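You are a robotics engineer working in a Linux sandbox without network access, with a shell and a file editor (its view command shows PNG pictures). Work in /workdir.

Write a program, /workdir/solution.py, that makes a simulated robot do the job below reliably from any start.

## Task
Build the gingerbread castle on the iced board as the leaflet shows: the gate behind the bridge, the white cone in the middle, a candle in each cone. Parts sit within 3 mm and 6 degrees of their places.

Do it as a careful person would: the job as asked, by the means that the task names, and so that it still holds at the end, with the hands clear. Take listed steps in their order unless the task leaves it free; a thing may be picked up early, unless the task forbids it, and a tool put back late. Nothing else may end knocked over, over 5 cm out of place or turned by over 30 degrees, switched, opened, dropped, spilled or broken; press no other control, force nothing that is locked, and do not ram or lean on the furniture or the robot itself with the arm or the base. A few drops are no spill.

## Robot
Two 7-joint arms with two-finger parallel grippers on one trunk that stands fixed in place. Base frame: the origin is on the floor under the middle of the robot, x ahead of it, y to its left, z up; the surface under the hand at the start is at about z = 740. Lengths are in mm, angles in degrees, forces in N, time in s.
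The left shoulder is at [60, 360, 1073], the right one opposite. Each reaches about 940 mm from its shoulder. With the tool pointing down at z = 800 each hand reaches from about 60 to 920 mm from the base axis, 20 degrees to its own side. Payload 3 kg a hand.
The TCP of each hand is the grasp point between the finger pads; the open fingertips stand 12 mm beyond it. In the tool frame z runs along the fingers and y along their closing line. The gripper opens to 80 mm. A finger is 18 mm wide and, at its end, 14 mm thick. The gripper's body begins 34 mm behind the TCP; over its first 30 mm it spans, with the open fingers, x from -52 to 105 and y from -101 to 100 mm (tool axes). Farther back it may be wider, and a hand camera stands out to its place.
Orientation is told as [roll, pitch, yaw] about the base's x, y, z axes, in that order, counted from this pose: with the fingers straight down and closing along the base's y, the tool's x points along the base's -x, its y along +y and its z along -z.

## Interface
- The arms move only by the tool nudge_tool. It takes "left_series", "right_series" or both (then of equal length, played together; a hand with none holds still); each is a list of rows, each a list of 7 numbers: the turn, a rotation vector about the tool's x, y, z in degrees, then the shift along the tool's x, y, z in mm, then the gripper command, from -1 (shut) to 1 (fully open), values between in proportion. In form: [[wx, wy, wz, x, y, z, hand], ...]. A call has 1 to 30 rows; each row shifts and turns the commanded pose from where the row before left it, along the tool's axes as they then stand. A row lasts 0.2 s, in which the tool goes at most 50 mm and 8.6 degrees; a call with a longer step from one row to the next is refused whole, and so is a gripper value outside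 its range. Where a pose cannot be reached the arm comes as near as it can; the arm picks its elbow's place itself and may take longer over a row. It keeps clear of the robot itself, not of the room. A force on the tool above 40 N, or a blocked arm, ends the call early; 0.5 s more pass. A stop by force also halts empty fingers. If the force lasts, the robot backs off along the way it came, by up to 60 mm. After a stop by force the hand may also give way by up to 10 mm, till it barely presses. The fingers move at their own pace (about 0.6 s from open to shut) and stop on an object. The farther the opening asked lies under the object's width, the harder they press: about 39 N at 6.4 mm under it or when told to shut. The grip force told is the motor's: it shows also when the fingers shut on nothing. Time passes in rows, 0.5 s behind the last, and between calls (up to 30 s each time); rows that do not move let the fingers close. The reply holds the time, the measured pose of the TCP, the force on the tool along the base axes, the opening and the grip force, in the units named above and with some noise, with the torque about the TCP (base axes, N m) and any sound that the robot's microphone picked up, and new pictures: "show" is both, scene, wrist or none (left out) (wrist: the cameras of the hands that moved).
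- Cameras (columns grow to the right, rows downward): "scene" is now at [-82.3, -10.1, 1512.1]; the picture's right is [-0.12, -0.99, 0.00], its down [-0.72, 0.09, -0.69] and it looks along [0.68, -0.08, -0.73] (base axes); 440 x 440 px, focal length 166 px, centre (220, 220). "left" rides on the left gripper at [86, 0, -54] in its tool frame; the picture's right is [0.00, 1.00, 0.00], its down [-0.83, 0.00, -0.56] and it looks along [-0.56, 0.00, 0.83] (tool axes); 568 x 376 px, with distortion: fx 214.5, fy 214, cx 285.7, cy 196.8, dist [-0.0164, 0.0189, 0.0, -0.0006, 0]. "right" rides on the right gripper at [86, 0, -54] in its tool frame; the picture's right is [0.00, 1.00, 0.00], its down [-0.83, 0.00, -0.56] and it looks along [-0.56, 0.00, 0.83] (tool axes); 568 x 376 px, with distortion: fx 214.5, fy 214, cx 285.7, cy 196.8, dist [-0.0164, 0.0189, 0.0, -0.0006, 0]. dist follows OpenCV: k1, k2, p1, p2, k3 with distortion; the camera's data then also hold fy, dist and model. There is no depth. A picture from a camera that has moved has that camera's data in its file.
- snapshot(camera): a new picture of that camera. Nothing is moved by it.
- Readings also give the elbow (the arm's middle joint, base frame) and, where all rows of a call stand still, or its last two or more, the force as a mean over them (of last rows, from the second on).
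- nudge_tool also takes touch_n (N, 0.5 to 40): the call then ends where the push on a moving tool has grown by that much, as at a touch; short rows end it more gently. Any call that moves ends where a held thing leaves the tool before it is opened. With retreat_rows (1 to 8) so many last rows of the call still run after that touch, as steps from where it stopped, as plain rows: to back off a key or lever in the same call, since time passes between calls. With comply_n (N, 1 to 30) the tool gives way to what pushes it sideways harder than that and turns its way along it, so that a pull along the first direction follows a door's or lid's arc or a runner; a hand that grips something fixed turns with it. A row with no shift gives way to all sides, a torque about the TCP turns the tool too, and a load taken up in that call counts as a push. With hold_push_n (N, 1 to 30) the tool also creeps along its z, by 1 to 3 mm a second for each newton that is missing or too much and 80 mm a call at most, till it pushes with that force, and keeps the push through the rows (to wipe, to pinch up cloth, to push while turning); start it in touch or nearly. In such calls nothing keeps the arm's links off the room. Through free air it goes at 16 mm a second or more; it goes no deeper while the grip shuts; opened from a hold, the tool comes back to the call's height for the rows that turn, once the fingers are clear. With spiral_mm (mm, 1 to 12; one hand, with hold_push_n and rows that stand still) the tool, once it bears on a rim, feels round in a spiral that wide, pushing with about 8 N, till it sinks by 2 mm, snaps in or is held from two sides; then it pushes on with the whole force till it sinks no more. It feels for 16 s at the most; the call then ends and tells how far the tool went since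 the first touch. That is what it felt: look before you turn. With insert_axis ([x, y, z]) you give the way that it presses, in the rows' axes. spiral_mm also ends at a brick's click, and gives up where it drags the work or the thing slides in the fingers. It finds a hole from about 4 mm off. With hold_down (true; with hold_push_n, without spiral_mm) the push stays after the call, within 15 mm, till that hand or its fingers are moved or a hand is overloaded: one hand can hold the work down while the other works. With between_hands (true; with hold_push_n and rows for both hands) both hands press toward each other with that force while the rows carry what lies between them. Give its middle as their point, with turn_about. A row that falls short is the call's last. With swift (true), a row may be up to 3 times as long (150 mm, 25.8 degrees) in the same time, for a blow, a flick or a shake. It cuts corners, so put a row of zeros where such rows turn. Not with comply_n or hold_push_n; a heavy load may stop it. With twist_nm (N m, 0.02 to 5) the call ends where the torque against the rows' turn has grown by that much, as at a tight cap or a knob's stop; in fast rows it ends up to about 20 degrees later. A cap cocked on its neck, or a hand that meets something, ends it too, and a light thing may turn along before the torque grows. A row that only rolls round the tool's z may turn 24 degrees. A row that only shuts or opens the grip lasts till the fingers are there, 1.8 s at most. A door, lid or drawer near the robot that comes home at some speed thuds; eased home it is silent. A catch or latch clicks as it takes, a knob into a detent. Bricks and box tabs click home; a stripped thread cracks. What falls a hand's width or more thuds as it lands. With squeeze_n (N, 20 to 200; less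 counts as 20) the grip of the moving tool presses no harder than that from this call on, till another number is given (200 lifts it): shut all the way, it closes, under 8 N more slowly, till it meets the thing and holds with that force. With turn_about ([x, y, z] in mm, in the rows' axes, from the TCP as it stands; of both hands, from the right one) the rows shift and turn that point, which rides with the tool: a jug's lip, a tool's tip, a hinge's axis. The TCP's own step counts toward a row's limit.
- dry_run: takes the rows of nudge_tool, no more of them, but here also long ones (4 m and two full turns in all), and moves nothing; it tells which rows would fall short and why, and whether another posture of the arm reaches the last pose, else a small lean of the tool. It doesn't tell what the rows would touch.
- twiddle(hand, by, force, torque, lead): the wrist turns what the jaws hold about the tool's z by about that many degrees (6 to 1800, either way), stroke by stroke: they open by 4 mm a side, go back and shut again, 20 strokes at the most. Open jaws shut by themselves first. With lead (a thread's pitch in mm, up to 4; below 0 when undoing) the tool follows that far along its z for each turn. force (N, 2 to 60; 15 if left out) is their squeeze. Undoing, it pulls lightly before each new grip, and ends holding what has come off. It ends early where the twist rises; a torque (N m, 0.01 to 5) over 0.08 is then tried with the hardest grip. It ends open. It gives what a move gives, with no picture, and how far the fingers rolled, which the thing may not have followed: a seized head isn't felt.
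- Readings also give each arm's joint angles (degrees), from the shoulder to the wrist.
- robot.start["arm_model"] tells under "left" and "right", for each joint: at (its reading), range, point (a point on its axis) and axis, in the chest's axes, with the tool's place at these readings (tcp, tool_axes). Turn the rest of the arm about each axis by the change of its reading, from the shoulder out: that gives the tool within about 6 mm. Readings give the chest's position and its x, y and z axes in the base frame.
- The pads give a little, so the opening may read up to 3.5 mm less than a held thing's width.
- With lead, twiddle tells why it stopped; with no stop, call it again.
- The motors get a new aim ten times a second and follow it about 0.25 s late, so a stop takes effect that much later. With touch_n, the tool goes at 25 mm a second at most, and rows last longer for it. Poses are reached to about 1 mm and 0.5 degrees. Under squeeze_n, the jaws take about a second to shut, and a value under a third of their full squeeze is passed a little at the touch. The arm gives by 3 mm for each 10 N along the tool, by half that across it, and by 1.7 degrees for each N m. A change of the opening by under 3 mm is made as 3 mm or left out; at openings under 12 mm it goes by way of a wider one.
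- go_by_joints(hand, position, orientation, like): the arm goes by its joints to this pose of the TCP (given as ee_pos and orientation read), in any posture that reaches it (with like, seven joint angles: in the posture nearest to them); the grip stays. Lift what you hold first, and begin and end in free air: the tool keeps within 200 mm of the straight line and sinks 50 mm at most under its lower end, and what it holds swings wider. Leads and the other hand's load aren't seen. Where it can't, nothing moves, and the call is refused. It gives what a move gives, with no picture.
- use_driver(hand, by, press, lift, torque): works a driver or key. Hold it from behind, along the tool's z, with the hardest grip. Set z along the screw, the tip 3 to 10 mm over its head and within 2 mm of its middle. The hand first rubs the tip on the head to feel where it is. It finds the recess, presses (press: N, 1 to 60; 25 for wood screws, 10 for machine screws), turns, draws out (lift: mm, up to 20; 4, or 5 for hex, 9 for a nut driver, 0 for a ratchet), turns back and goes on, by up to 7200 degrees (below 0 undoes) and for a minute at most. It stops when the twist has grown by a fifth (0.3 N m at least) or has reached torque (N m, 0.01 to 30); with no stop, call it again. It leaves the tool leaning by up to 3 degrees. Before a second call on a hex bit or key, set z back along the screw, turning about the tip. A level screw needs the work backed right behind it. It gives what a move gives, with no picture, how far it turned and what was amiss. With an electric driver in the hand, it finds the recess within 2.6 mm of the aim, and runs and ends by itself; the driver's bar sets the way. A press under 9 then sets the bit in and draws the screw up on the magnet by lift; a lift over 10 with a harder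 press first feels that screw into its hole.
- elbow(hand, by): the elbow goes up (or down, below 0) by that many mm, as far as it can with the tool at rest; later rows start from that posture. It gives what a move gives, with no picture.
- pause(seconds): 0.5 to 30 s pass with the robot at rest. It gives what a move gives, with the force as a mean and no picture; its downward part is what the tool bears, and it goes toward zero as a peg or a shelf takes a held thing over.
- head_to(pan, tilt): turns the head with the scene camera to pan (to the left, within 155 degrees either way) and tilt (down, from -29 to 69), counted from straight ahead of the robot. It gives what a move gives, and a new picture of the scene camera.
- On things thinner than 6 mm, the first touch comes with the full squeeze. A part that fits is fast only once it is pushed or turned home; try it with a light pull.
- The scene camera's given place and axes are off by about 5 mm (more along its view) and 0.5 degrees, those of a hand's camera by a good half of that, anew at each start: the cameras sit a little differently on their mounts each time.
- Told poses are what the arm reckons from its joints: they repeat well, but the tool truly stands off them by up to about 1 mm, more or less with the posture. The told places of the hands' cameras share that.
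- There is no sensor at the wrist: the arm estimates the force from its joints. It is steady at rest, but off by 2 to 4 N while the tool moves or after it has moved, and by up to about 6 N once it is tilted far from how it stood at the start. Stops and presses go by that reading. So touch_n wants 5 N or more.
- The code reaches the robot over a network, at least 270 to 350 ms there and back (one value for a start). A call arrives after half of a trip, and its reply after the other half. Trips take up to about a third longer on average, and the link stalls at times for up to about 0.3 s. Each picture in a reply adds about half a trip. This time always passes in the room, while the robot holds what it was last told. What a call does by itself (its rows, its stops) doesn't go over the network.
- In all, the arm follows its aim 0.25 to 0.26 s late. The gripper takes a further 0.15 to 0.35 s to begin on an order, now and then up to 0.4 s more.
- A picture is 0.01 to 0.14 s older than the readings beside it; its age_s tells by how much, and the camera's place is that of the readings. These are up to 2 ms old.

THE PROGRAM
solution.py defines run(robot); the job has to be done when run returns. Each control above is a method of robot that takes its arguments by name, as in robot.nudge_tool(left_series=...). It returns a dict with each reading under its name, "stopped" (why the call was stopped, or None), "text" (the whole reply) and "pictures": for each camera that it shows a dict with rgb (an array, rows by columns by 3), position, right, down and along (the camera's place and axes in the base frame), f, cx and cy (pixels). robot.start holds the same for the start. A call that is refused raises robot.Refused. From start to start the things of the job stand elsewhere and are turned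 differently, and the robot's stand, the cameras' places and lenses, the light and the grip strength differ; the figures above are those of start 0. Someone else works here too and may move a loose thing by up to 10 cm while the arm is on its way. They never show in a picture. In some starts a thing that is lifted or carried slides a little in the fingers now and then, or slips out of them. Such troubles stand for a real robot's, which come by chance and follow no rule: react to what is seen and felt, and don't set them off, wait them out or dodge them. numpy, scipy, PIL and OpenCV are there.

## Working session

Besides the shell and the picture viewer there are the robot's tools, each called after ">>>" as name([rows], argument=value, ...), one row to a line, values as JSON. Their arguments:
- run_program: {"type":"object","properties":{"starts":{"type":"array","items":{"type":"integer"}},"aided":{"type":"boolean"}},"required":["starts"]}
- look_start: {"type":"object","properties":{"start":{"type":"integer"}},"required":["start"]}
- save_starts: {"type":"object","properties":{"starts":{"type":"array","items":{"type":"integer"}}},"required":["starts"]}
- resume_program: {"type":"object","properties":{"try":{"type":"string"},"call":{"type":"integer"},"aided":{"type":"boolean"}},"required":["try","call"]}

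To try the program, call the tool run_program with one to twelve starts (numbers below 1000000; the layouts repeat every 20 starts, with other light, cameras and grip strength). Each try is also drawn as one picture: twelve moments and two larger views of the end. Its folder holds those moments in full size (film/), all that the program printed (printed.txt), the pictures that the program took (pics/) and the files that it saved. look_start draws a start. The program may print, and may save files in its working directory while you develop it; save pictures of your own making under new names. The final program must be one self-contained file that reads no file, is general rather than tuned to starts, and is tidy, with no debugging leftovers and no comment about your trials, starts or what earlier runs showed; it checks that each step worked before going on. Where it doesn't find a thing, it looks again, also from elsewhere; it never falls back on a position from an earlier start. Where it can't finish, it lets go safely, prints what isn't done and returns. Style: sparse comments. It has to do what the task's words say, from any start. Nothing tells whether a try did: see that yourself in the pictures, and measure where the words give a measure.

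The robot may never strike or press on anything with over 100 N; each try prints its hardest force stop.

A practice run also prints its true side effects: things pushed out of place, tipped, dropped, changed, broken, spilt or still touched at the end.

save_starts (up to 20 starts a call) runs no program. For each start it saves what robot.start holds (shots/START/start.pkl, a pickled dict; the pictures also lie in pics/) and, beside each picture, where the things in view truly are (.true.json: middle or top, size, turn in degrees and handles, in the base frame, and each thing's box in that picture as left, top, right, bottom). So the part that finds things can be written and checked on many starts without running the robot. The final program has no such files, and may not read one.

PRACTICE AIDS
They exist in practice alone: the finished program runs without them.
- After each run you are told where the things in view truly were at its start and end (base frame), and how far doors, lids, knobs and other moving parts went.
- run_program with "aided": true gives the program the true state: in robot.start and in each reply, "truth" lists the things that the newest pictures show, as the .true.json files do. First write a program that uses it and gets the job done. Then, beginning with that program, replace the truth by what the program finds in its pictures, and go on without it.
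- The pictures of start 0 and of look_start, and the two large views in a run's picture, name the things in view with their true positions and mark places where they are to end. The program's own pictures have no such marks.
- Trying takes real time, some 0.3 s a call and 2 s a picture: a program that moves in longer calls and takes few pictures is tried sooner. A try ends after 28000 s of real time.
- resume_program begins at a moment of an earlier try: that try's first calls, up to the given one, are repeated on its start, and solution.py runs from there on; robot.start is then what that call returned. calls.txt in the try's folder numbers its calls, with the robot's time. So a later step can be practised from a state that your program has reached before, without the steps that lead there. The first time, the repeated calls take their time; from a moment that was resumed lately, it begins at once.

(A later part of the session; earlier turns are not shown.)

```bash
cd /workdir && cat src/60_plan.py src/65_scene.py
```

```text
# ---------------------------------------------------------------- planning

PITCHES = (0, 10, -10, 20, -20, 30, -30, 42, -42, 52, -52)
SIDE_PITCHES = (-75, -90, -108, 108)


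@dataclasses.dataclass
class Handling:
    """How a kind of part is gripped and set in."""
    count: int
    width: float
    heights: tuple
    symmetry: int
    entry: float
    before: float
    after: float
    yaws: tuple = (0,)
    offsets: tuple = (0,)
    lean: float = 52
    slack: float = 0
    socket: float = 0
    pushes: tuple = (6, 8)
    play: tuple = (2, 2, 2, 5, 5, 3)
    perch: int = 16
    leeway: float = 2.5
    good: float = 0.8
    sideways: tuple = ((), (), 0)

    def tools(self, heights, pitches, offsets):
        return [tool_pose((0, 0, height), yaw) @ frame((offset, 0, 0), pitch=pitch)
                for height, pitch, yaw, offset in itertools.product(heights, pitches, self.yaws, offsets)]

    def grasps(self):
        return self.tools(self.heights, [pitch for pitch in PITCHES if abs(pitch) <= self.lean], self.offsets)

    def side_grasps(self):
        """The grasps on a lying part; they leave its top free."""
        heights, pitches, out = self.sideways
        return [tool for pitch in pitches for tool in self.tools(heights, [pitch], [-np.sign(pitch) * out])]

    def turns(self):
        return [frame(yaw=360 * k / self.symmetry) for k in range(self.symmetry)]


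PANEL = dict(width=6, heights=(46,), symmetry=2, entry=87, before=28, after=15, lean=30, slack=34, socket=18,
             play=(2, 0.7, 1.5, 0.7, 1.5, 0.7))
CONE = dict(width=32, heights=(18, 21.2), symmetry=24, entry=8, before=45, after=44,
            sideways=((12,), (65, -65, 76, -76), 6))
PARTS = {
    "keep": Handling(1, 48, (83,), 4, 6, 70, 62, sideways=((16, 36), SIDE_PITCHES, 14)),
    "tower": Handling(4, 36, (63,), 1, 6, 58, 50, yaws=(0, 90, 180, 270), sideways=((13, 25), SIDE_PITCHES, 9)),
    "wall": Handling(3, **PANEL),
    "gate": Handling(1, **PANEL),
    "bridge": Handling(1, 30, (18, 21.2), 2, 6, 48, 37, yaws=(90,), offsets=(0, 6, -6, 10, -10), slack=4, pushes=(5, 5)),
    "pink cone": Handling(4, **CONE),
    "white cone": Handling(1, **CONE),
    "candle": Handling(5, 6, (33,), 24, 14, 24, 20, socket=13, play=(1.5, 1.5, 0.5, 5, 5, 3), perch=0, leeway=6.5, good=0.5,
                       sideways=((3,), (-90, 108), 13.5)),
}


class Place:
    """Where a part belongs in the castle's frame, and the places that carry it."""

    def __init__(self, step, kind, at, yaw=0, on=()):
        self.step, self.kind, self.pose, self.on = step, kind, frame(at, yaw), on
        self.thing, self.close_ups, self.redone = None, [], 0


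def leaflet():
    floor = -UP * POCKET_DEPTH
    keep = Place(1, "keep", floor)
    towers = [Place(2, "tower", at + floor, 90 * k) for k, at in enumerate(CORNERS)]
    panels = [Place(3, "wall" if k else "gate", (CORNERS[k] + CORNERS[k - 3]) / 2, 90 * k, (towers[k], towers[k - 3]))
              for k in range(4)]
    cones = [Place(5, "pink cone", t.pose[:3, 3] + UP * 85, on=(t,)) for t in towers]
    cones.append(Place(5, "white cone", floor + UP * 105, on=(keep,)))
    candles = [Place(6, "candle", c.pose[:3, 3] + UP * 36, on=(c,)) for c in cones]
    return [keep, *towers, *panels, Place(4, "bridge", BRIDGE_AT + floor), *cones, *candles]


def gap_between(shape, pose, others, limit=12.0):
    """The least distance, up to limit, from a shape to others; below zero where they overlap."""
    points, gap = apply(pose, shape.probes), limit
    for other, place in others:
        near = np.linalg.norm(points - apply(place, other.middle), axis=1) < other.radius + 25
        if near.any():
            gap = min(gap, other.distance(place, points[near]).min(),
                      shape.distance(pose, apply(place, other.probes)).min())
        if gap < -30:
            break
    return gap


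def has_room(thing, others):
    return gap_between(*thing.body, [t.body for t in others]) > -min(2, PARTS[thing.kind].width / 6)


def hand_gap(tool, opening, others):
    """As gap_between, also to the trays; away from the fingers their rims count."""
    hand = hand_shape(round(opening))
    corners = apply(tool, hand.corners)
    floor = TRAY + 14 * (hand.corners[:, 2] < -30)
    return min((corners[:, 2] - floor).min() + 1.5, gap_between(hand, tool, others))


@dataclasses.dataclass
class Stance:
    """A part's pose, the tool's pose on it, and how far over that the hand has to let go."""
    cost: float
    pose: np.ndarray = None
    tool: np.ndarray = None
    short: float = 0.0


def room_for(tool, opening, others, slack):
    """The least rise, up to slack, that keeps the hand clear, and the gap then."""
    rise, gap = 0.0, hand_gap(tool, opening, others)
    while gap < 2.5 and rise + 2.5 - gap <= slack:
        rise = min(slack, rise + max(2.6 - gap, 1))
        gap = hand_gap(shifted(tool, UP * rise), opening, others)
    return rise, gap


def stance(arm, part, pose, grasp, opening, others, slack=0, below=np.inf):
    """The best of a part's equal poses for one grasp."""
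    best = Stance(below)
    poses = [pose @ turn for turn in part.turns]
    efforts = [arm.effort(p @ grasp) for p in poses]
    for k in np.argsort(efforts):
        if efforts[k] >= best.cost:
            break
        rise, gap = room_for(poses[k] @ grasp, opening, others, slack)
        cost = efforts[k] + 0.1 * rise + 0.7 * max(0, 8 - gap)
        if gap >= 2.5 and cost < best.cost:
            best = Stance(cost, poses[k], poses[k] @ grasp, rise)
    return best if best.pose is not None else Stance(np.inf)


@dataclasses.dataclass
class Transfer:
    cost: float
    arm: Arm = None
    thing: Thing = None
    grasp: int = 0
    pick: Stance = None
    put: Stance = None
    place: Place = None
    seat: np.ndarray = None
    then: "Transfer" = None
    setbacks: int = 0


def plan_transfer(arms, thing, targets, others, burden, below=np.inf):
    """The best way for one arm to take a thing to one of the target poses."""
    part, best = PARTS[thing.kind], Transfer(below)
    for (k, grasp), arm in itertools.product(enumerate(part.side_grasps if thing.lying else part.grasps), arms):
        extra = burden(arm, thing, k) + abs(grasp[:2, 3]).sum() / 10 + 4 * max(0, grasp[2, 3] - part.heights[0])
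        efforts = (min(arm.effort(p @ turn @ grasp) for p in poses for turn in part.turns) for poses in ([thing.pose], targets))
        if extra + (first := next(efforts)) >= best.cost or extra + first + (second := next(efforts)) >= best.cost:
            continue
        pick = stance(arm, part, thing.pose, grasp, part.before, others, 0, best.cost - extra - second)
        for target in targets if pick.pose is not None else ():
            put = stance(arm, part, target, grasp, part.after, others, part.slack, best.cost - extra - pick.cost)
            if put.pose is not None:
                best = Transfer(extra + pick.cost + put.cost, arm, thing, k, pick, put)
    return best if best.arm else Transfer(np.inf)


# ---------------------------------------------------------------- keeping track of things

SURVEY = ((0, -5, 310), (-60, 20, 290), (60, 10, 290), (-45, -5, 260), (100, 0, 260), (0, 28, 260))
FAMILIES = (["keep"], ["tower"], ["wall", "gate"], ["white cone", "pink cone"], ["bridge"], ["candle"])
RESTING = (0.8, 0.8, 0.6, 0.4, 0.4, 1)


class Scene:
    """Knows where the board and the parts are, and moves the hands about to find that out."""

    def __init__(self, robot):
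        self.robot = robot
        self.arms = [Arm(robot, name) for name in ("right", "left")]
        self.places = leaflet()
        self.board = self.room = None
        self.unfound = collections.Counter()
        self.things, self.sites, self.trays, self.sockets, self.traces, self.unchecked = [], [], [], [], [], []

    @property
    def loose(self):
        return [t for t in self.things if not t.place]

    def bodies(self, but=None):
        return [t.body for t in self.things if t is not but]

    def obstacles(self, but=None):
        return self.bodies(but) + [(BOARD, self.board)] + [(RIMS, tray) for tray in self.trays]

    @property
    def centre(self):
        return apply(self.board, BOARD_MIDDLE)

    def set_board(self, pose):
        for thing in self.things:
            if thing.place:
                thing.pose = pose @ inverse(self.board) @ thing.pose
        self.board = pose

    def forget(self, thing):
        self.things.remove(thing)
        if thing.place:
            thing.place.thing = None

    def held(self, thing):
        return any(arm.load is thing for arm in self.arms)

    def lose(self, thing):
        if not self.held(thing):
            self.forget(thing)
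            self.traces.append(thing.middle)

    def lacking(self):
        known = collections.Counter(t.kind for t in self.things)
        return collections.Counter({kind: part.count for kind, part in PARTS.items()}) - known

    def route(self, arm, start, goal):
        """Poses from start to goal that keep the hand and its load above all things and off the door."""
        points = hand_shape(80).corners
        if arm.load:
            points = np.vstack([points, apply(arm.hold, arm.load.shape.corners) + (0, 0, 12)])
        a, b = start[:2, 3], goal[:2, 3]
        top = TRAY + max([64] + [SHAPES[kind].height for kind in self.lacking()])
        for thing in self.things:
            at = thing.middle[:2]
            nearest = a + (b - a) * np.clip((at - a) @ (b - a) / ((b - a) @ (b - a) + 1e-6), 0, 1)
            if thing is not arm.load and np.linalg.norm(at - nearest) < (170 if thing.place else 270):
                top = max(top, thing.top)
        z = top + 25 - min((points @ p[2, :3]).min() for p in arm.between(start, goal, 999, 15) + [start])
        ends = [at_height(p, max(z, p[2, 3])) for p in (start, goal)]
        path = ends
        for aside in range(20, 200, 20):
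            way = [p for leg in zip(path, path[1:]) for p in arm.between(*leg, 25)]
            if min(map(self.room.gap, way)) > min(20, *map(self.room.gap, ends)) - 3:
                break
            path = [ends[0], *(shifted(p, (-aside / 3, -aside, 0)) for p in ends), ends[1]]
        return (path if start[2, 3] < z - 3 else path[1:]) + ([goal] if goal[2, 3] < z else [])

    def travel(self, arm, goal, short=False):
        """Goes to goal, or with short only to over it, once the other arm is out of the way."""
        self.make_way(arm)
        path = self.route(arm, arm.tool, goal)
        top = max(p[2, 3] for p in path)
        if path[0][2, 3] > arm.tool[2, 3] and np.allclose(path[0][:2], arm.tool[:2]):
            arm.move(path.pop(0))
        arm.straighten()
        down = len(path) > 1 and goal[2, 3] < top - 25
        arm.move(*(path[:-1] if down else path))
        arm.straighten()
        if down and not short:
            arm.move(goal)

    def park(self, arm):
        if not arm.parked:
            arm.move(*self.route(arm, arm.tool, arm.home))

    def make_way(self, arm):
        for other in self.arms:
            if other is not arm:
                self.park(other)

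    def look_at(self, arm, target, turn, pitch, distance):
        """A view of target from about that side, steepness and distance, as the reach allows."""
        for share, k in itertools.product((1, 0.5, 0), sorted(range(7, -10, -1), key=abs)):
            yaw = arm.bearing(target) + share * turn * arm.side * (1 - 0.1 * max(k, 0))
            pose = camera_pose(target, distance + 8 * k, yaw, pitch - 6 * k)
            pose = at_height(pose, max(p[2, 3] for p in self.route(arm, pose, pose)))
            pose = shifted(pose, (0, min(0, self.room.gap(pose) - 30), 0))
            if arm.effort(pose) < arm.STRAIN:
                if arm.load is None:
                    self.make_way(arm)
                    self.rise(arm)
                    arm.asked = 80
                self.travel(arm, pose)
                return arm.look()
        raise Trouble("a place to look at is out of reach")

    def rise(self, arm):
        clear = self.route(arm, arm.tool, arm.tool)[0]
        if clear[2, 3] > arm.tool[2, 3] + 10:
            arm.move(clear)

    def nearest_arm(self, point):
        return min(self.arms, key=lambda arm: np.linalg.norm(point[:2] - arm.shoulder[:2]))

    def find_board(self):
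        pictures = self.robot.start["pictures"]
        views = [View(pictures["scene"], told_pose(pictures["scene"]))]
        views += [View(pictures[arm.name], arm.tool @ arm.mount, NEUTRAL, arm.tool, arm.opening) for arm in self.arms]
        turns = [(0, 50), (-25, 45), (25, 45), (0, 65), (0, 35)]
        while True:
            self.board, score = spot_board(views[0], (600, 0), 440)
            if score < 0.4:
                self.board, score = max((spot_board(v, (600, 0), 440) for v in views), key=lambda found: found[1])
            if score >= 0.4:
                break
            if not turns:
                raise Trouble("the board was not found")
            pan, down = turns.pop(0)
            picture = self.robot.head_to(pan=pan, tilt=down)["pictures"]["scene"]
            views[0] = View(picture, told_pose(picture))
        self.room = Room(views, self.centre)
        for arm in self.arms:
            arm.room = self.room

    def calibrate(self, arm):
        """Finds how the camera sits on the hand, and its colour cast, from the board and the finger pads."""
        for turns in ((60, 0, -60), (-45, 10, 45), (30, -10, -70)):
            views = [self.look_at(arm, self.centre, turn, -5 if abs(turn) > 20 else -15, 240) for turn in turns]
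            icing = np.vstack([v.rgb[v.maps["icing"] > 0.8] for v in views])
            if len(icing) < 5000:
                continue
            balance = np.median(chroma(icing), axis=1) - GREEN, np.median(icing.mean(1))
            for view in views:
                view.set_balance(balance)
            guess, _ = spot_board(views[1], self.centre, 160)
            fit = Fit(views, [(BOARD, guess)], (20, 20, 0.3, 0.05, 0.05, 5), self.bodies(),
                      (10, 10, 6, 4, 2.5, 2, 2), lens_sigma=(4, 4, 6, 0.7, 0.7, 0.7))
            self.set_board(upright(fit.pose, ICING))
            if fit.share > 0.55:
                arm.mount, arm.balance = arm.mount @ fit.lens, balance
                return
        raise Trouble(f"the {arm.name} camera could not be set by the board")

    def refit(self, views, thing, sigma=(20, 20, 0.02, 0.02, 0.02, 20), reaches=(4, 2.5, 2), but=None):
        if PARTS[thing.kind].symmetry > 4 and not thing.lying:
            sigma = (*sigma[:5], 0.01)
        return Fit(views, [thing.body], sigma, self.obstacles(but or thing), reaches, thing.level)

    def settle(self, views, thing):
        """Fits a roughly known loose thing to the views, at rest on the table, a tray or the icing."""
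        guesses, sigma = [thing], (20, 20, 1.5, 0.02, 0.02, 20)
        if thing.lying:
            guesses, sigma = [thing, Thing(thing.kind, end_for_end(thing.kind, thing.pose))], (20, 20, 5, 3, 8, 20)
        fit = max((self.refit(views, guess, sigma, reaches, thing) for guess in guesses
                   for reaches in ((4, 2.5, 2), (12, 8, 4, 2.5, 2))), key=lambda fit: fit.share)
        thing.pose = fit.pose
        if thing.lying:
            return fit
        floor = min((TABLE, TRAY, ICING), key=lambda z: abs(z - thing.foot) - 2 * (z == TRAY))
        thing.pose = shifted(thing.pose, UP * (floor - thing.foot))
        fit = self.refit(views, thing)
        thing.pose = fit.pose
        return fit

    def search_places(self, views):
        """Adds the lacking things that have fallen into their places, all the way or not."""
        for place in self.places:
            if self.lacking()[place.kind] and not place.thing and all(p.thing for p in place.on):
                seat, part = self.board @ place.pose, PARTS[place.kind]
                fits = [self.refit(views, Thing(place.kind, shifted(seat, UP * z)), part.play, (5, 3, 2))
                        for z in range(0, max(part.perch, part.entry - 20) + 1, 4)]
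                fit = max(fits, key=lambda fit: fit.share)
                thing = Thing(place.kind, fit.pose)
                if fit.plain and has_room(thing, self.loose):
                    self.things.append(thing)
                    if np.linalg.norm((fit.pose - seat)[:3, 3]) < 4:
                        thing.pose, thing.place, place.thing = seat, place, thing
                        self.unchecked.append(place)

    def search_kinds(self, space, kinds, lying):
        """Adds the lacking things of one shape that show in the space, standing or lying."""
        shape, symmetry, trials, found = SHAPES[kinds[0]], PARTS[kinds[0]].symmetry, [], []
        rests = [frame(yaw=yaw) for yaw in ([0] if symmetry > 4 else range(0, 180 if symmetry == 2 else 90, 6))]
        groups = [shape.solids[:1]]
        if lying and "cone" in kinds[0]:
            groups = [SHAPES[kind].solids for kind in self.lacking().keys() & kinds]
            rests = [frame(UP * 17, yaw, 100) for yaw in range(0, 360, 12)]
        elif lying:
            rests = [frame(UP * (PARTS[kinds[0]].width / 2 + z), yaw, 90) for yaw in range(0, 180, 6) for z in (0, 12)]
        for pose in [pose for solids in groups for pose in space.candidates(solids, rests, self.bodies())]:
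            if gap_between(shape, pose, self.bodies()) > -6:
                thing = Thing(identify(space.views, kinds[0], pose, self.bodies())[0], pose)
                trials.append((thing, self.settle(space.views, thing)))
        for thing, fit in sorted(trials, key=lambda trial: -trial[1].share):
            plain = fit.plain and (fit.share > 0.5 or not lying)
            if self.lacking().keys() & kinds and plain and has_room(thing, self.things):
                self.things.append(thing)
                found.append(thing)
        return found

    def search(self, views, centre):
        """Adds the lacking things that show in the views; gives them, and those of them that are unclear."""
        space, found, unsure = Search(views, centre, self.board), [], []
        for lying, kinds in itertools.product((False, True), FAMILIES):
            if not lying or PARTS[kinds[0]].side_grasps and len(self.sites) == 2:
                while self.lacking().keys() & kinds and (more := self.search_kinds(space, kinds, lying)):
                    found += more
        for thing in found:
            thing.pose = self.refit(views, thing).pose
            thing.kind, thing.pose, sure = identify(views, thing.kind, thing.pose, self.bodies(thing))
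            if not sure:
                unsure.append(thing)
        counts = collections.Counter(t.kind for t in self.things)
        return found, unsure + [t for t in found if counts[t.kind] > PARTS[t.kind].count]

    def review(self, views, but=None):
        """Forgets the things that should show plainly in the views and do not."""
        gone = []
        for thing in self.things:
            near = [v for v in views if np.linalg.norm(thing.middle - v.eye) < 380 and v.sees(thing.middle[None], (), 20)]
            colour, area = presence(near, *thing.body, self.obstacles(thing))
            if thing is not but and area > 40 and colour < 0.25:
                fit = self.refit(near, thing, RESTING, (3, 2))
                if fit.extent > 25 and fit.share < 0.15:
                    gone.append(thing)
        for thing in gone:
            self.lose(thing)
        return gone

    def survey(self, centre):
        """Looks round centre from three sides, and from more while things there are unclear."""
        arm, views, found = self.nearest_arm(centre), [], []
        for side in SURVEY:
            views.append(self.look_at(arm, np.r_[centre[:2], ICING], *side))
            if len(views) >= 3:
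                for thing in found:
                    self.forget(thing)
                self.review(views)
                self.search_places(views)
                found, unsure = self.search(views, centre)
                if not unsure:
                    break
        tray, score = spot_tray(views, centre, self.bodies())
        if score > 0.25 + 0.2 * (len(self.trays) > 1):
            self.trays = [other for other in self.trays if np.linalg.norm((other - tray)[:3, 3]) > 250] + [tray]
        return found

    def get_to_know(self):
        if not self.sites:
            self.find_board()
        for arm in self.arms[len(self.sites):]:
            self.calibrate(arm)
            site = self.centre + (0, 315 * arm.side, 0)
            self.sockets += [(t.kind, t.pose) for t in self.survey(site) if PARTS[t.kind].socket]
            self.sites.append(site)

    def find_lacking(self):
        """Looks where things were last seen, then all over the table."""
        for centre in [*self.traces[::-1][:2], self.centre, *self.sites]:
            if self.lacking():
                self.survey(centre)
        self.traces, self.unfound = [], self.lacking()
        if self.unfound:
            raise Trouble("not found: " + ", ".join(self.unfound))

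    def follow_board(self, views):
        def fit_at(pose, sigma, reaches):
            castle = [(t.shape, pose @ inverse(self.board) @ t.pose) for t in self.things if t.place]
            return Fit(views, [(BOARD, pose), *castle], sigma, [t.body for t in self.loose], reaches)
        fit = fit_at(upright(self.board, ICING), (0.7, 0.7, 0.5, 0.08, 0.08, 0.15), (3, 2, 2))
        if fit.share < 0.4:
            guesses = [self.board] + [spot_board(v, self.centre, 180)[0] for v in views]
            fits = [fit_at(upright(g, ICING), (8, 8, 0.5, 0.08, 0.08, 4), (12, 10, 6, 4, 2.5, 2)) for g in guesses]
            best = max(fits, key=lambda fit: fit.share)
            if best.share > 0.45:
                fit = best
            elif fit.share < max(0.22, best.share - 0.05):
                raise Trouble("the board is not where it was")
        self.set_board(fit.pose)

    def verify(self, thing, views, marks):
        """Tells if a placed part sits straight and, with marks, is the right one and way round; else notes how it is."""
        part, seated = PARTS[thing.kind], self.refit(views, thing, RESTING, (3, 2))
        guesses = [(shifted(thing.pose, UP * z), part.play) for z in range(0, part.perch + 1, 4)]
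        if thing.kind == "bridge":
            guesses += [(thing.pose @ frame((0, 1.5 * s, 3), roll=8 * s), (0.7, 0.7, 0.5, 1, 1, 1)) for s in (1, -1)]
        free = max((self.refit(views, Thing(thing.kind, pose), sigma, (5, 3, 2), thing) for pose, sigma in guesses),
                   key=lambda fit: fit.support)
        off = np.linalg.norm(apply(free.pose, thing.shape.middle) - thing.middle)
        turn = np.linalg.norm(untwist(inverse(thing.pose) @ free.pose)[3:])
        askew = max(off / 3, turn / 6) > (part.good if thing.place.redone < 2 else 1)
        kind, pose, sure = identify(views, thing.kind, thing.pose, self.obstacles(thing))
        sure &= kind not in ("wall", "gate")  # in the castle their faces show only at a graze
        if askew and free.support > 1.2 * seated.support + 6 and free.share > max(0.35, seated.share + 0.05):
            thing.pose = free.pose
        elif marks and sure and (kind != thing.kind or not np.allclose(pose, thing.pose)):
            thing.kind, thing.pose = kind, pose
        else:
            return True
        thing.place.redone += 1
        thing.place.thing = thing.place = None
        return False

    def inspect(self):
        """Looks at the castle from three sides for parts that are gone or sit wrong; new ones are checked closer."""
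        arm = self.nearest_arm(self.centre)
        views = [self.look_at(arm, self.board[:3, 3] + UP * 50, *side) for side in ((0, 0, 270), (-65, 10, 270), (65, 10, 270))]
        self.follow_board(views)
        self.review(views)
        new, self.unchecked, wrong = self.unchecked, [], []
        for place in self.places[::-1]:
            if place.thing and not any(other.thing and place in other.on for other in self.places):
                if not self.verify(place.thing, views + place.close_ups * (place in new), place in new):
                    wrong.append(place.kind)
        if wrong:
            raise Trouble("not sitting right: " + ", ".join(wrong))
```

```bash
cd /workdir && cat src/70_build.py
```

```text
# ---------------------------------------------------------------- the job

HELD = (0.5, 0.4, 0.4, 0.4, 0.6, 0.5)
SLID = (0.6, 0.4, 3, 0.4, 1.2, 0.5)
SWUNG = (1.5, 0.4, 3, 0.4, 4, 0.5)
MEETING = (470, 0, 1010)
PULL = 38
NUDGES = [(0, 0), (0, 0), (0, 1.2), (0, -1.2), (1.2, 0), (-1.2, 0), (1.3, 1.3), (-1.3, -1.3), (1.3, -1.3), (-1.3, 1.3)]


class Builder(Scene):
    def __init__(self, robot):
        super().__init__(robot)
        self.failures = collections.Counter()
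        self.job, self.begun = None, False

    def burden(self, arm, thing, grasp):
        return 3 * max(0, self.failures[arm, thing.kind, grasp] - 1) + 0.5 * arm.parked

    def within_reach(self, place):
        """Tells whether an arm that can get hold of the part will also be at ease at its place."""
        part, arms = PARTS[place.kind], self.arms
        built = [(SHAPES[p.kind], self.board @ p.pose) for p in self.places if p.step < place.step]
        if part.socket:
            arms = [self.nearest_arm(pose[:3, 3]) for kind, pose in self.sockets if kind == place.kind][:1] or arms
        return any(stance(arm, part, self.board @ place.pose, grasp, part.after, built, part.slack).cost < 20
                   for grasp in part.grasps for arm in arms)

    def pull_board(self):
        """Draws the empty board a little nearer, with the fingertips in its middle pocket."""
        arm = self.nearest_arm(self.centre)
        self.follow_board([self.look_at(arm, self.centre, 0, 0, 240)])
        tool = min((self.board @ tool_pose(UP * 8.5, yaw) for yaw in range(0, 360, 90)), key=lambda p: abs(arm.angles(p)[3]))
        arm.asked = 0
        self.travel(arm, shifted(tool, UP * 20))
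        if arm.reach(tool):
            arm.feel(shifted(tool, (-PULL - 13, 0, 0)), pace=4, force=20)
            self.set_board(shifted(self.board, (min(0, (arm.tool - tool)[0, 3] + 13), 0, 0)))
        arm.move(shifted(arm.tool, (4, 0, 0)), shifted(arm.tool, (4, 0, 30)), pace=10)
        self.follow_board([self.look_at(arm, self.centre, 0, 0, 240)])

    def rests(self, thing, near):
        """Free poses on the trays where a part can be left, the nearest first."""
        part, others = PARTS[thing.kind], self.bodies(thing)
        if part.socket:
            poses, room = [pose for kind, pose in self.sockets if PARTS[kind].socket == part.socket], 3
        else:
            yaws = [0] if part.symmetry > 4 else range(0, 360 // part.symmetry, 45)
            spots = list(itertools.product(np.linspace(-114, 114, 7), np.linspace(-90, 90, 7), [TRAY - TABLE]))
            poses, room = [tray @ frame(spot, yaw) for tray in self.trays for spot in spots for yaw in yaws], 25
            others += [(SHAPES[kind], pose) for kind, pose in self.sockets]
        poses.sort(key=lambda pose: np.linalg.norm((pose - near)[:3, 3]))
        return (pose for pose in poses if gap_between(thing.shape, pose, others, room) >= room)

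    def plan_direct(self, things, target):
        best = Transfer(np.inf)
        for thing in things:
            plan = plan_transfer(self.arms, thing, [target], self.obstacles(thing), self.burden, best.cost)
            best = plan if plan.arm else best
        return best

    def plan_relay(self, things, target, onward):
        """A transfer to a free spot of a tray; with onward, one from where the part can be taken to target."""
        best = Transfer(np.inf)
        for thing in things:
            others, patience = self.obstacles(thing), 16
            if best.cost < 6 or thing.lying or not self.plan_direct([thing], thing.pose).arm:
                continue
            for rest in itertools.islice(self.rests(thing, target), 96):
                more, patience = 0.0, patience - (best.arm is not None)
                if onward:
                    more = plan_transfer(self.arms, Thing(thing.kind, rest), [target], others, self.burden, best.cost).cost
                first = plan_transfer(self.arms, thing, [rest], others, self.burden, best.cost - more) if more < best.cost else best
                if first.cost + more < best.cost:
                    best = dataclasses.replace(first, cost=first.cost + more)
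                if best.cost < 6 or not patience:
                    break
        return best

    def plan_raising(self, thing, place):
        """For a part that lies: a transfer to where the other hand takes it by its top, and that hand's transfer."""
        best, others = Transfer(np.inf), self.obstacles(thing)
        goals = [(place, [self.board @ place.pose])] * (thing.kind == place.kind)
        goals.append((None, list(itertools.islice(self.rests(thing, self.board), 60))))
        for (giver, taker), swing, lean in itertools.product((self.arms, self.arms[::-1]), (0, 35, -35), (45, 55)):
            held = frame(MEETING, 90 * taker.side + swing, lean) @ frame(-thing.shape.middle)
            first = plan_transfer([giver], thing, [held @ frame(yaw=90 * k) for k in range(4)], others, self.burden, best.cost)
            for goal, targets in goals if first.arm else ():
                hand = hand_shape(PARTS[thing.kind].after), shifted(first.put.tool, 5 * held[:3, 2])
                cost = first.cost + 30 * (goal is None)
                second = plan_transfer([taker], Thing(thing.kind, first.put.pose), targets, [hand, *others],
                                       self.burden, best.cost - cost)
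                if second.arm:
                    then = dataclasses.replace(second, thing=thing, place=goal)
                    best = dataclasses.replace(first, cost=cost + second.cost, then=then)
        return best

    def plan_tipping(self, thing):
        """For a cone that lies: a transfer that leaves it leaning on its rim, from where it tips upright."""
        radius, best = (PARTS[thing.kind].width / 2, 0, 0), Transfer(np.inf)
        for rest in itertools.islice(self.rests(thing, shifted(thing.pose, (-80, 0, 0))), 0, 40, 4):
            targets = [rest @ frame(yaw=yaw) @ frame(radius, pitch=lean) @ inverse(frame(radius))
                       for yaw in range(0, 360, 60) for lean in (24, 32)]
            best = plan_transfer(self.arms, thing, targets, self.obstacles(thing), self.burden)
            if best.arm:
                break
        return best

    def plan_clearing(self, things):
        """A transfer that takes a close neighbour away from one of the things."""
        pairs = [(other.middle - thing.middle, other) for thing in things for other in self.loose if other not in things]
        for offset, other in sorted(pairs, key=lambda pair: np.linalg.norm(pair[0])):
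            if np.linalg.norm(offset) < 100 and self.failures[other] < 2:
                plan = self.plan_relay([other], shifted(other.pose, 100 * unit(offset)), False)
                if plan.arm:
                    return plan
        return Transfer(np.inf)

    def plan(self, place):
        """A transfer that the arm can follow: to the place, or to a tray where that has to come first."""
        target = self.board @ place.pose
        things = self.in_the_way(place)[:1] or [t for t in self.loose if t.kind == place.kind]
        fitting = things[0].kind == place.kind
        for _ in range(12):
            plan = self.plan_direct(things if fitting else [], target)
            plan.place = place
            if plan.cost > (100 if PARTS[place.kind].socket else 30):
                relay = self.plan_relay(things, target, fitting)
                plan = relay if relay.cost + 15 < plan.cost else plan
            for thing in things:
                if thing.lying and not plan.arm:
                    plan = self.plan_tipping(thing) if "cone" in thing.kind else self.plan_raising(thing, place)
            plan = plan if plan.arm else self.plan_clearing(things)
            if not plan.arm:
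                break
            self.make_way(plan.arm)
            ends = [[shifted(s.tool, UP * 130), s.tool, shifted(s.tool, UP * 130)] for s in (plan.pick, plan.put)]
            if plan.arm.can_follow(ends[0] + ends[1]):
                return plan
            self.failures[plan.arm, plan.thing.kind, plan.grasp] += 6
        raise Trouble(f"there is no way to bring a {place.kind} to its place")

    def confirm(self, thing, view):
        near = self.refit([view], thing, (0.5, 0.5, 0.5, 0.02, 0.02, 0.7), (3, 2))
        wide = self.refit([view], thing, (3, 3, 0.6, 0.02, 0.02, 1.5), (8, 4, 2.5, 2))
        fit = wide if wide.share > near.share + 0.1 else near
        if fit.extent > 12:
            if fit.share < 0.25:
                self.lose(thing)
                raise Trouble(f"the {thing.kind} is not where it was")
            thing.pose = fit.pose

    def expect_all(self, view, but=None):
        for gone in self.review([view], but):
            raise Trouble(f"a {gone.kind} is not where it was")

    def grip(self, arm, thing, grasp, away):
        """Goes for a thing, from that far away, and shuts the hand on it."""
        part, goal = PARTS[thing.kind], thing.pose @ grasp
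        try:
            if not arm.reach(shifted(goal, away - 10 * unit(away)), goal):
                self.lose(thing)
                raise Trouble(f"the hand met something on its way to the {thing.kind}")
            if not self.held(thing):
                self.confirm(thing, arm.look())
            if np.linalg.norm((thing.pose @ grasp - arm.tool)[:3, 3]) > 4:
                raise Trouble(f"the {thing.kind} is not between the fingers")
            if thing.lying and thing.kind == "candle":  # only fingertips that touch the ground get round it
                arm.feel(shifted(arm.tool, -UP * 8), pace=1)
            off = untwist(inverse(arm.tool) @ thing.pose @ grasp)
            arm.set_opening(0)
            if abs(arm.opening - part.width + 1) > 3:
                self.lose(thing)
                raise Trouble(f"the {thing.kind} was not gripped")
        except Trouble:
            arm.set_opening(part.before)
            arm.move(shifted(arm.tool, away), pace=15)
            raise
        arm.load, arm.hold = thing, twist(off * (1, 0, 1, 0, 1, 0)) @ inverse(grasp)

    def pick(self, plan):
        arm, thing, tool = plan.arm, plan.thing, plan.pick.tool
        thing.pose = plan.pick.pose
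        self.rise(arm)
        arm.asked = PARTS[thing.kind].before
        away = UP * (max(thing.top + 32, *(t.top + 22 for t in self.loose)) - tool[2, 3])
        self.travel(arm, shifted(tool, away))
        grasp, view = inverse(thing.pose) @ tool, arm.look()
        self.confirm(thing, view)
        self.expect_all(view, thing)
        if thing.lying and thing.kind == "candle":
            guess, thing.pose = thing.pose, identify([view], thing.kind, thing.pose, [])[1]
            if thing.pose is not guess:
                raise Trouble("the candle lies the other way round")
        self.grip(arm, thing, grasp, away)
        arm.move(shifted(arm.tool, UP * 20), pace=8)

    def hand_over(self, first, second):
        giver, taker, thing = first.arm, second.arm, first.thing
        self.travel(giver, first.put.tool)
        self.follow_load(giver, giver.look())
        thing.pose = thing.pose @ inverse(first.put.pose) @ second.pick.pose
        grasp, away = inverse(second.pick.pose) @ second.pick.tool, 70 * thing.pose[:3, 2]
        taker.asked = PARTS[thing.kind].before
        taker.move(*(shifted(thing.pose @ grasp, k * away) for k in (2, 1)))
        self.confirm(thing, taker.look())
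        self.grip(taker, thing, grasp, away)
        giver.load, self.job = None, second
        giver.set_opening(PARTS[thing.kind].after)
        taker.move(shifted(taker.tool, away), pace=10)

    def follow_load(self, arm, view):
        """Finds how the load sits in the hand; it may have slid down between the fingers."""
        thing, about = arm.load, frame(arm.tool[:3, 3], arm.angles(arm.tool)[2])

        def fit_at(drop, sigma, reaches):
            return Fit([view], [(thing.shape, shifted(thing.pose, -UP * drop))], sigma, self.obstacles(thing), reaches, about)
        fit = fit_at(0, HELD, (3, 2))
        if fit.extent < 12:
            return
        for sigma in (SLID, SWUNG):
            if fit.share > 0.75:
                return
            slid = max((fit_at(drop, sigma, (6, 3, 2)) for drop in range(-6, 34, 3)), key=lambda fit: fit.share)
            if slid.share > max(0.4 + fit.share / 2, fit.share + 0.15):
                fit, thing.pose, arm.hold = slid, slid.pose, inverse(arm.tool) @ slid.pose
        if fit.share < 0.2 and presence([view], *thing.body, [])[0] < 0.3:
            raise Trouble(f"the {thing.kind} is not seen in the hand")

    def align(self, arm, target, place, height):
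        """Holds the load at about that height over its target, and gives the target as last seen."""
        on_board = inverse(self.board) @ target
        for _ in range(6):
            view = arm.look()
            self.follow_load(arm, view)
            if place:
                self.follow_board([view])
                target = self.board @ on_board
            if place and place.kind == "candle":
                cone = self.refit([view], place.on[0].thing, (1.5, 1.5, 0.3, 0.02, 0.02, 1), (3, 2, 2))
                target = shifted(target, (cone.pose - target)[:3, 3] * (1, 1, 0) * cone.plain)
            off, turn = (arm.load.pose - target)[:3, 3], untwist(inverse(target) @ arm.load.pose)[3:]
            beside = np.linalg.norm(off[:2])
            if abs(off[2] - height) < 8 and beside < 2 and np.linalg.norm(turn) < 1.5:
                return target
            goal = shifted(target, UP * height) @ inverse(arm.hold)
            if beside > 20:
                self.travel(arm, goal, short=True)
                continue
            way = [at_height(goal, max(goal[2, 3], arm.tool[2, 3]))] * int(beside > 4)
            way += [shifted(goal, UP * 20)] * int(off[2] > height + 30)
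            if way:
                arm.move(*way, pace=25)
            if not arm.reach(goal):
                arm.move(shifted(arm.tool, UP * 20), pace=8)
        raise Trouble(f"the {arm.load.kind} does not come to rest over its place")

    def lower(self, arm, target, entry):
        """Lowers the load into its seat, as far as the hand has room, and tells whether it got there."""
        thing, part = arm.load, PARTS[arm.load.kind]
        seated = target @ inverse(arm.hold)
        short, gap = room_for(seated, part.after, self.obstacles(thing), part.slack)
        if gap < 1:
            raise Trouble(f"the hand has no room to set the {thing.kind} in")
        goal = shifted(seated, UP * (short or -1.5))
        if arm.reach(shifted(seated, UP * (entry + 5))):
            arm.move(shifted(seated, UP * (entry + 2.5)), pace=5)
            for force in part.pushes:
                last = shifted(goal, UP * max(0, arm.tool[2, 3] - goal[2, 3] - 1))
                arm.feel(last, goal, force=force, pace=2 if entry < 20 else 4)
                if (arm.tool - seated)[2, 3] < short + part.leeway:
                    return True
        arm.move(at_height(arm.tool, max(seated[2, 3] + entry + 12, arm.tool[2, 3] + 8)), pace=8)
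        return False

    def put(self, arm, target, place=None):
        thing, part = arm.load, PARTS[arm.load.kind]
        entry = part.entry if place else part.socket
        for attempt in range(6):
            if attempt % 2 == 0:
                self.travel(arm, shifted(target, UP * (entry + 14)) @ inverse(arm.hold), short=True)
            target = self.align(arm, target, place, entry + 12)
            nudge = NUDGES[self.failures[place or thing] % len(NUDGES)]
            self.failures[place or thing] += 1
            if self.lower(arm, target @ frame((*nudge, 0)), entry):
                break
        else:
            raise Trouble(f"the {thing.kind} does not go in")
        arm.load, thing.place = None, place
        thing.pose = upright(target, TRAY) if 15 < tilt(target) < LYING else target
        if place:
            place.thing = thing
            self.unchecked.append(place)
        arm.set_opening(part.after)
        arm.move(shifted(arm.tool, UP * 12), at_height(arm.tool, max(thing.top + 32, arm.tool[2, 3] + 20)), pace=15)
        view = arm.look()
        if place:
            self.follow_board([view])
            place.close_ups = [view] * (thing.kind == "bridge")
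        self.expect_all(view)

    def deliver(self):
        if self.job.then:
            self.hand_over(self.job, self.job.then)
        self.put(self.job.arm, self.board @ self.job.seat, self.job.place)
        self.job = None

    def aside(self, arm):
        """The stance in which the load can be left on a tray; if there is none, the one in which it was taken."""
        thing, part = arm.load, PARTS[arm.load.kind]
        best = Stance(np.inf)
        for rest in itertools.islice(self.rests(thing, thing.pose), 200):
            other = stance(arm, part, rest, inverse(arm.hold), part.after, self.obstacles(thing), part.slack, best.cost)
            best = other if other.cost < best.cost else best
        return self.job.pick if best.pose is None else best

    def let_go(self, arm):
        """Lowers the load by feel alone, over a free spot if there is one, and opens the hand."""
        thing = arm.load
        with contextlib.suppress(Trouble):
            self.travel(arm, self.aside(arm).tool, short=True)
        arm.feel(at_height(arm.tool, TABLE), pace=5, force=8)
        arm.load = None
        self.lose(thing)
        arm.set_opening(PARTS[thing.kind].after)

    def free_hands(self, setbacks):
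        """Deals with a load left in a hand; the more setbacks it has had, the less is asked."""
        for arm in self.arms:
            thing, arm.load = arm.load, None
            if thing:
                arm.set_opening(0)
                if arm.opening < 2.5:
                    self.lose(thing)
                    continue
                arm.load = thing
                if setbacks < 2:
                    self.deliver()
                elif setbacks < 4 and not self.job.then:
                    self.put(arm, self.aside(arm).pose)
                else:
                    self.let_go(arm)

    def in_the_way(self, place):
        return [t for t in self.loose if gap_between(SHAPES[place.kind], self.board @ place.pose, [t.body]) < 5]

    def next_place(self):
        def order(place):
            x, _, z = (self.board @ place.pose)[:3, 3]
            return place.step, round(z - self.board[2, 3], -1), not self.in_the_way(place), -x
        return min((p for p in self.places if not p.thing), key=order, default=None)

    def work(self):
        """Sets the parts in, and looks the castle over after each step of the leaflet."""
        if not self.begun:
            self.begun = True
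            if not all(self.within_reach(place) for place in self.places if place.step < 5):
                self.pull_board()
        while (place := self.next_place()) or self.unchecked:
            if self.unchecked and (not place or place.step > self.unchecked[-1].step):
                self.inspect()
            elif self.lacking() - self.unfound or not any(t.kind == place.kind for t in self.loose):
                self.find_lacking()
            else:
                self.job = self.plan(place)
                last = self.job.then or self.job
                last.seat = inverse(self.board) @ last.put.pose
                self.pick(self.job)
                self.deliver()

    def build(self):
        setbacks = collections.Counter()
        while sum(setbacks.values()) < 30 and max(setbacks.values(), default=0) < 5:
            try:
                self.get_to_know()
                self.free_hands(self.job.setbacks if self.job else 0)
                return self.work()
            except Trouble as trouble:
                print(f"Setback: {trouble}.")
                setbacks[str(trouble), sum(p.thing is not None for p in self.places)] += 1
                if self.job:
                    self.job.setbacks += 1
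                    self.failures[self.job.arm, self.job.thing.kind, self.job.grasp] += 1

    def finish(self):
        """Leaves the hands empty and clear, and says what is not done."""
        for setbacks in (2, 4):
            with contextlib.suppress(Trouble):
                self.free_hands(setbacks)
        for arm in self.arms if self.room else ():
            with contextlib.suppress(Trouble):
                self.park(arm)
        missing = collections.Counter(p.kind for p in self.places if not p.thing)
        if missing:
            print("Not done, not in place:", ", ".join(f"{n} x {kind}" for kind, n in missing.items()))
        else:
            print("The castle is built" + (", but its last parts are not checked." if self.unchecked else "."))


def run(robot):
    builder = Builder(robot)
    builder.build()
    builder.finish()
```

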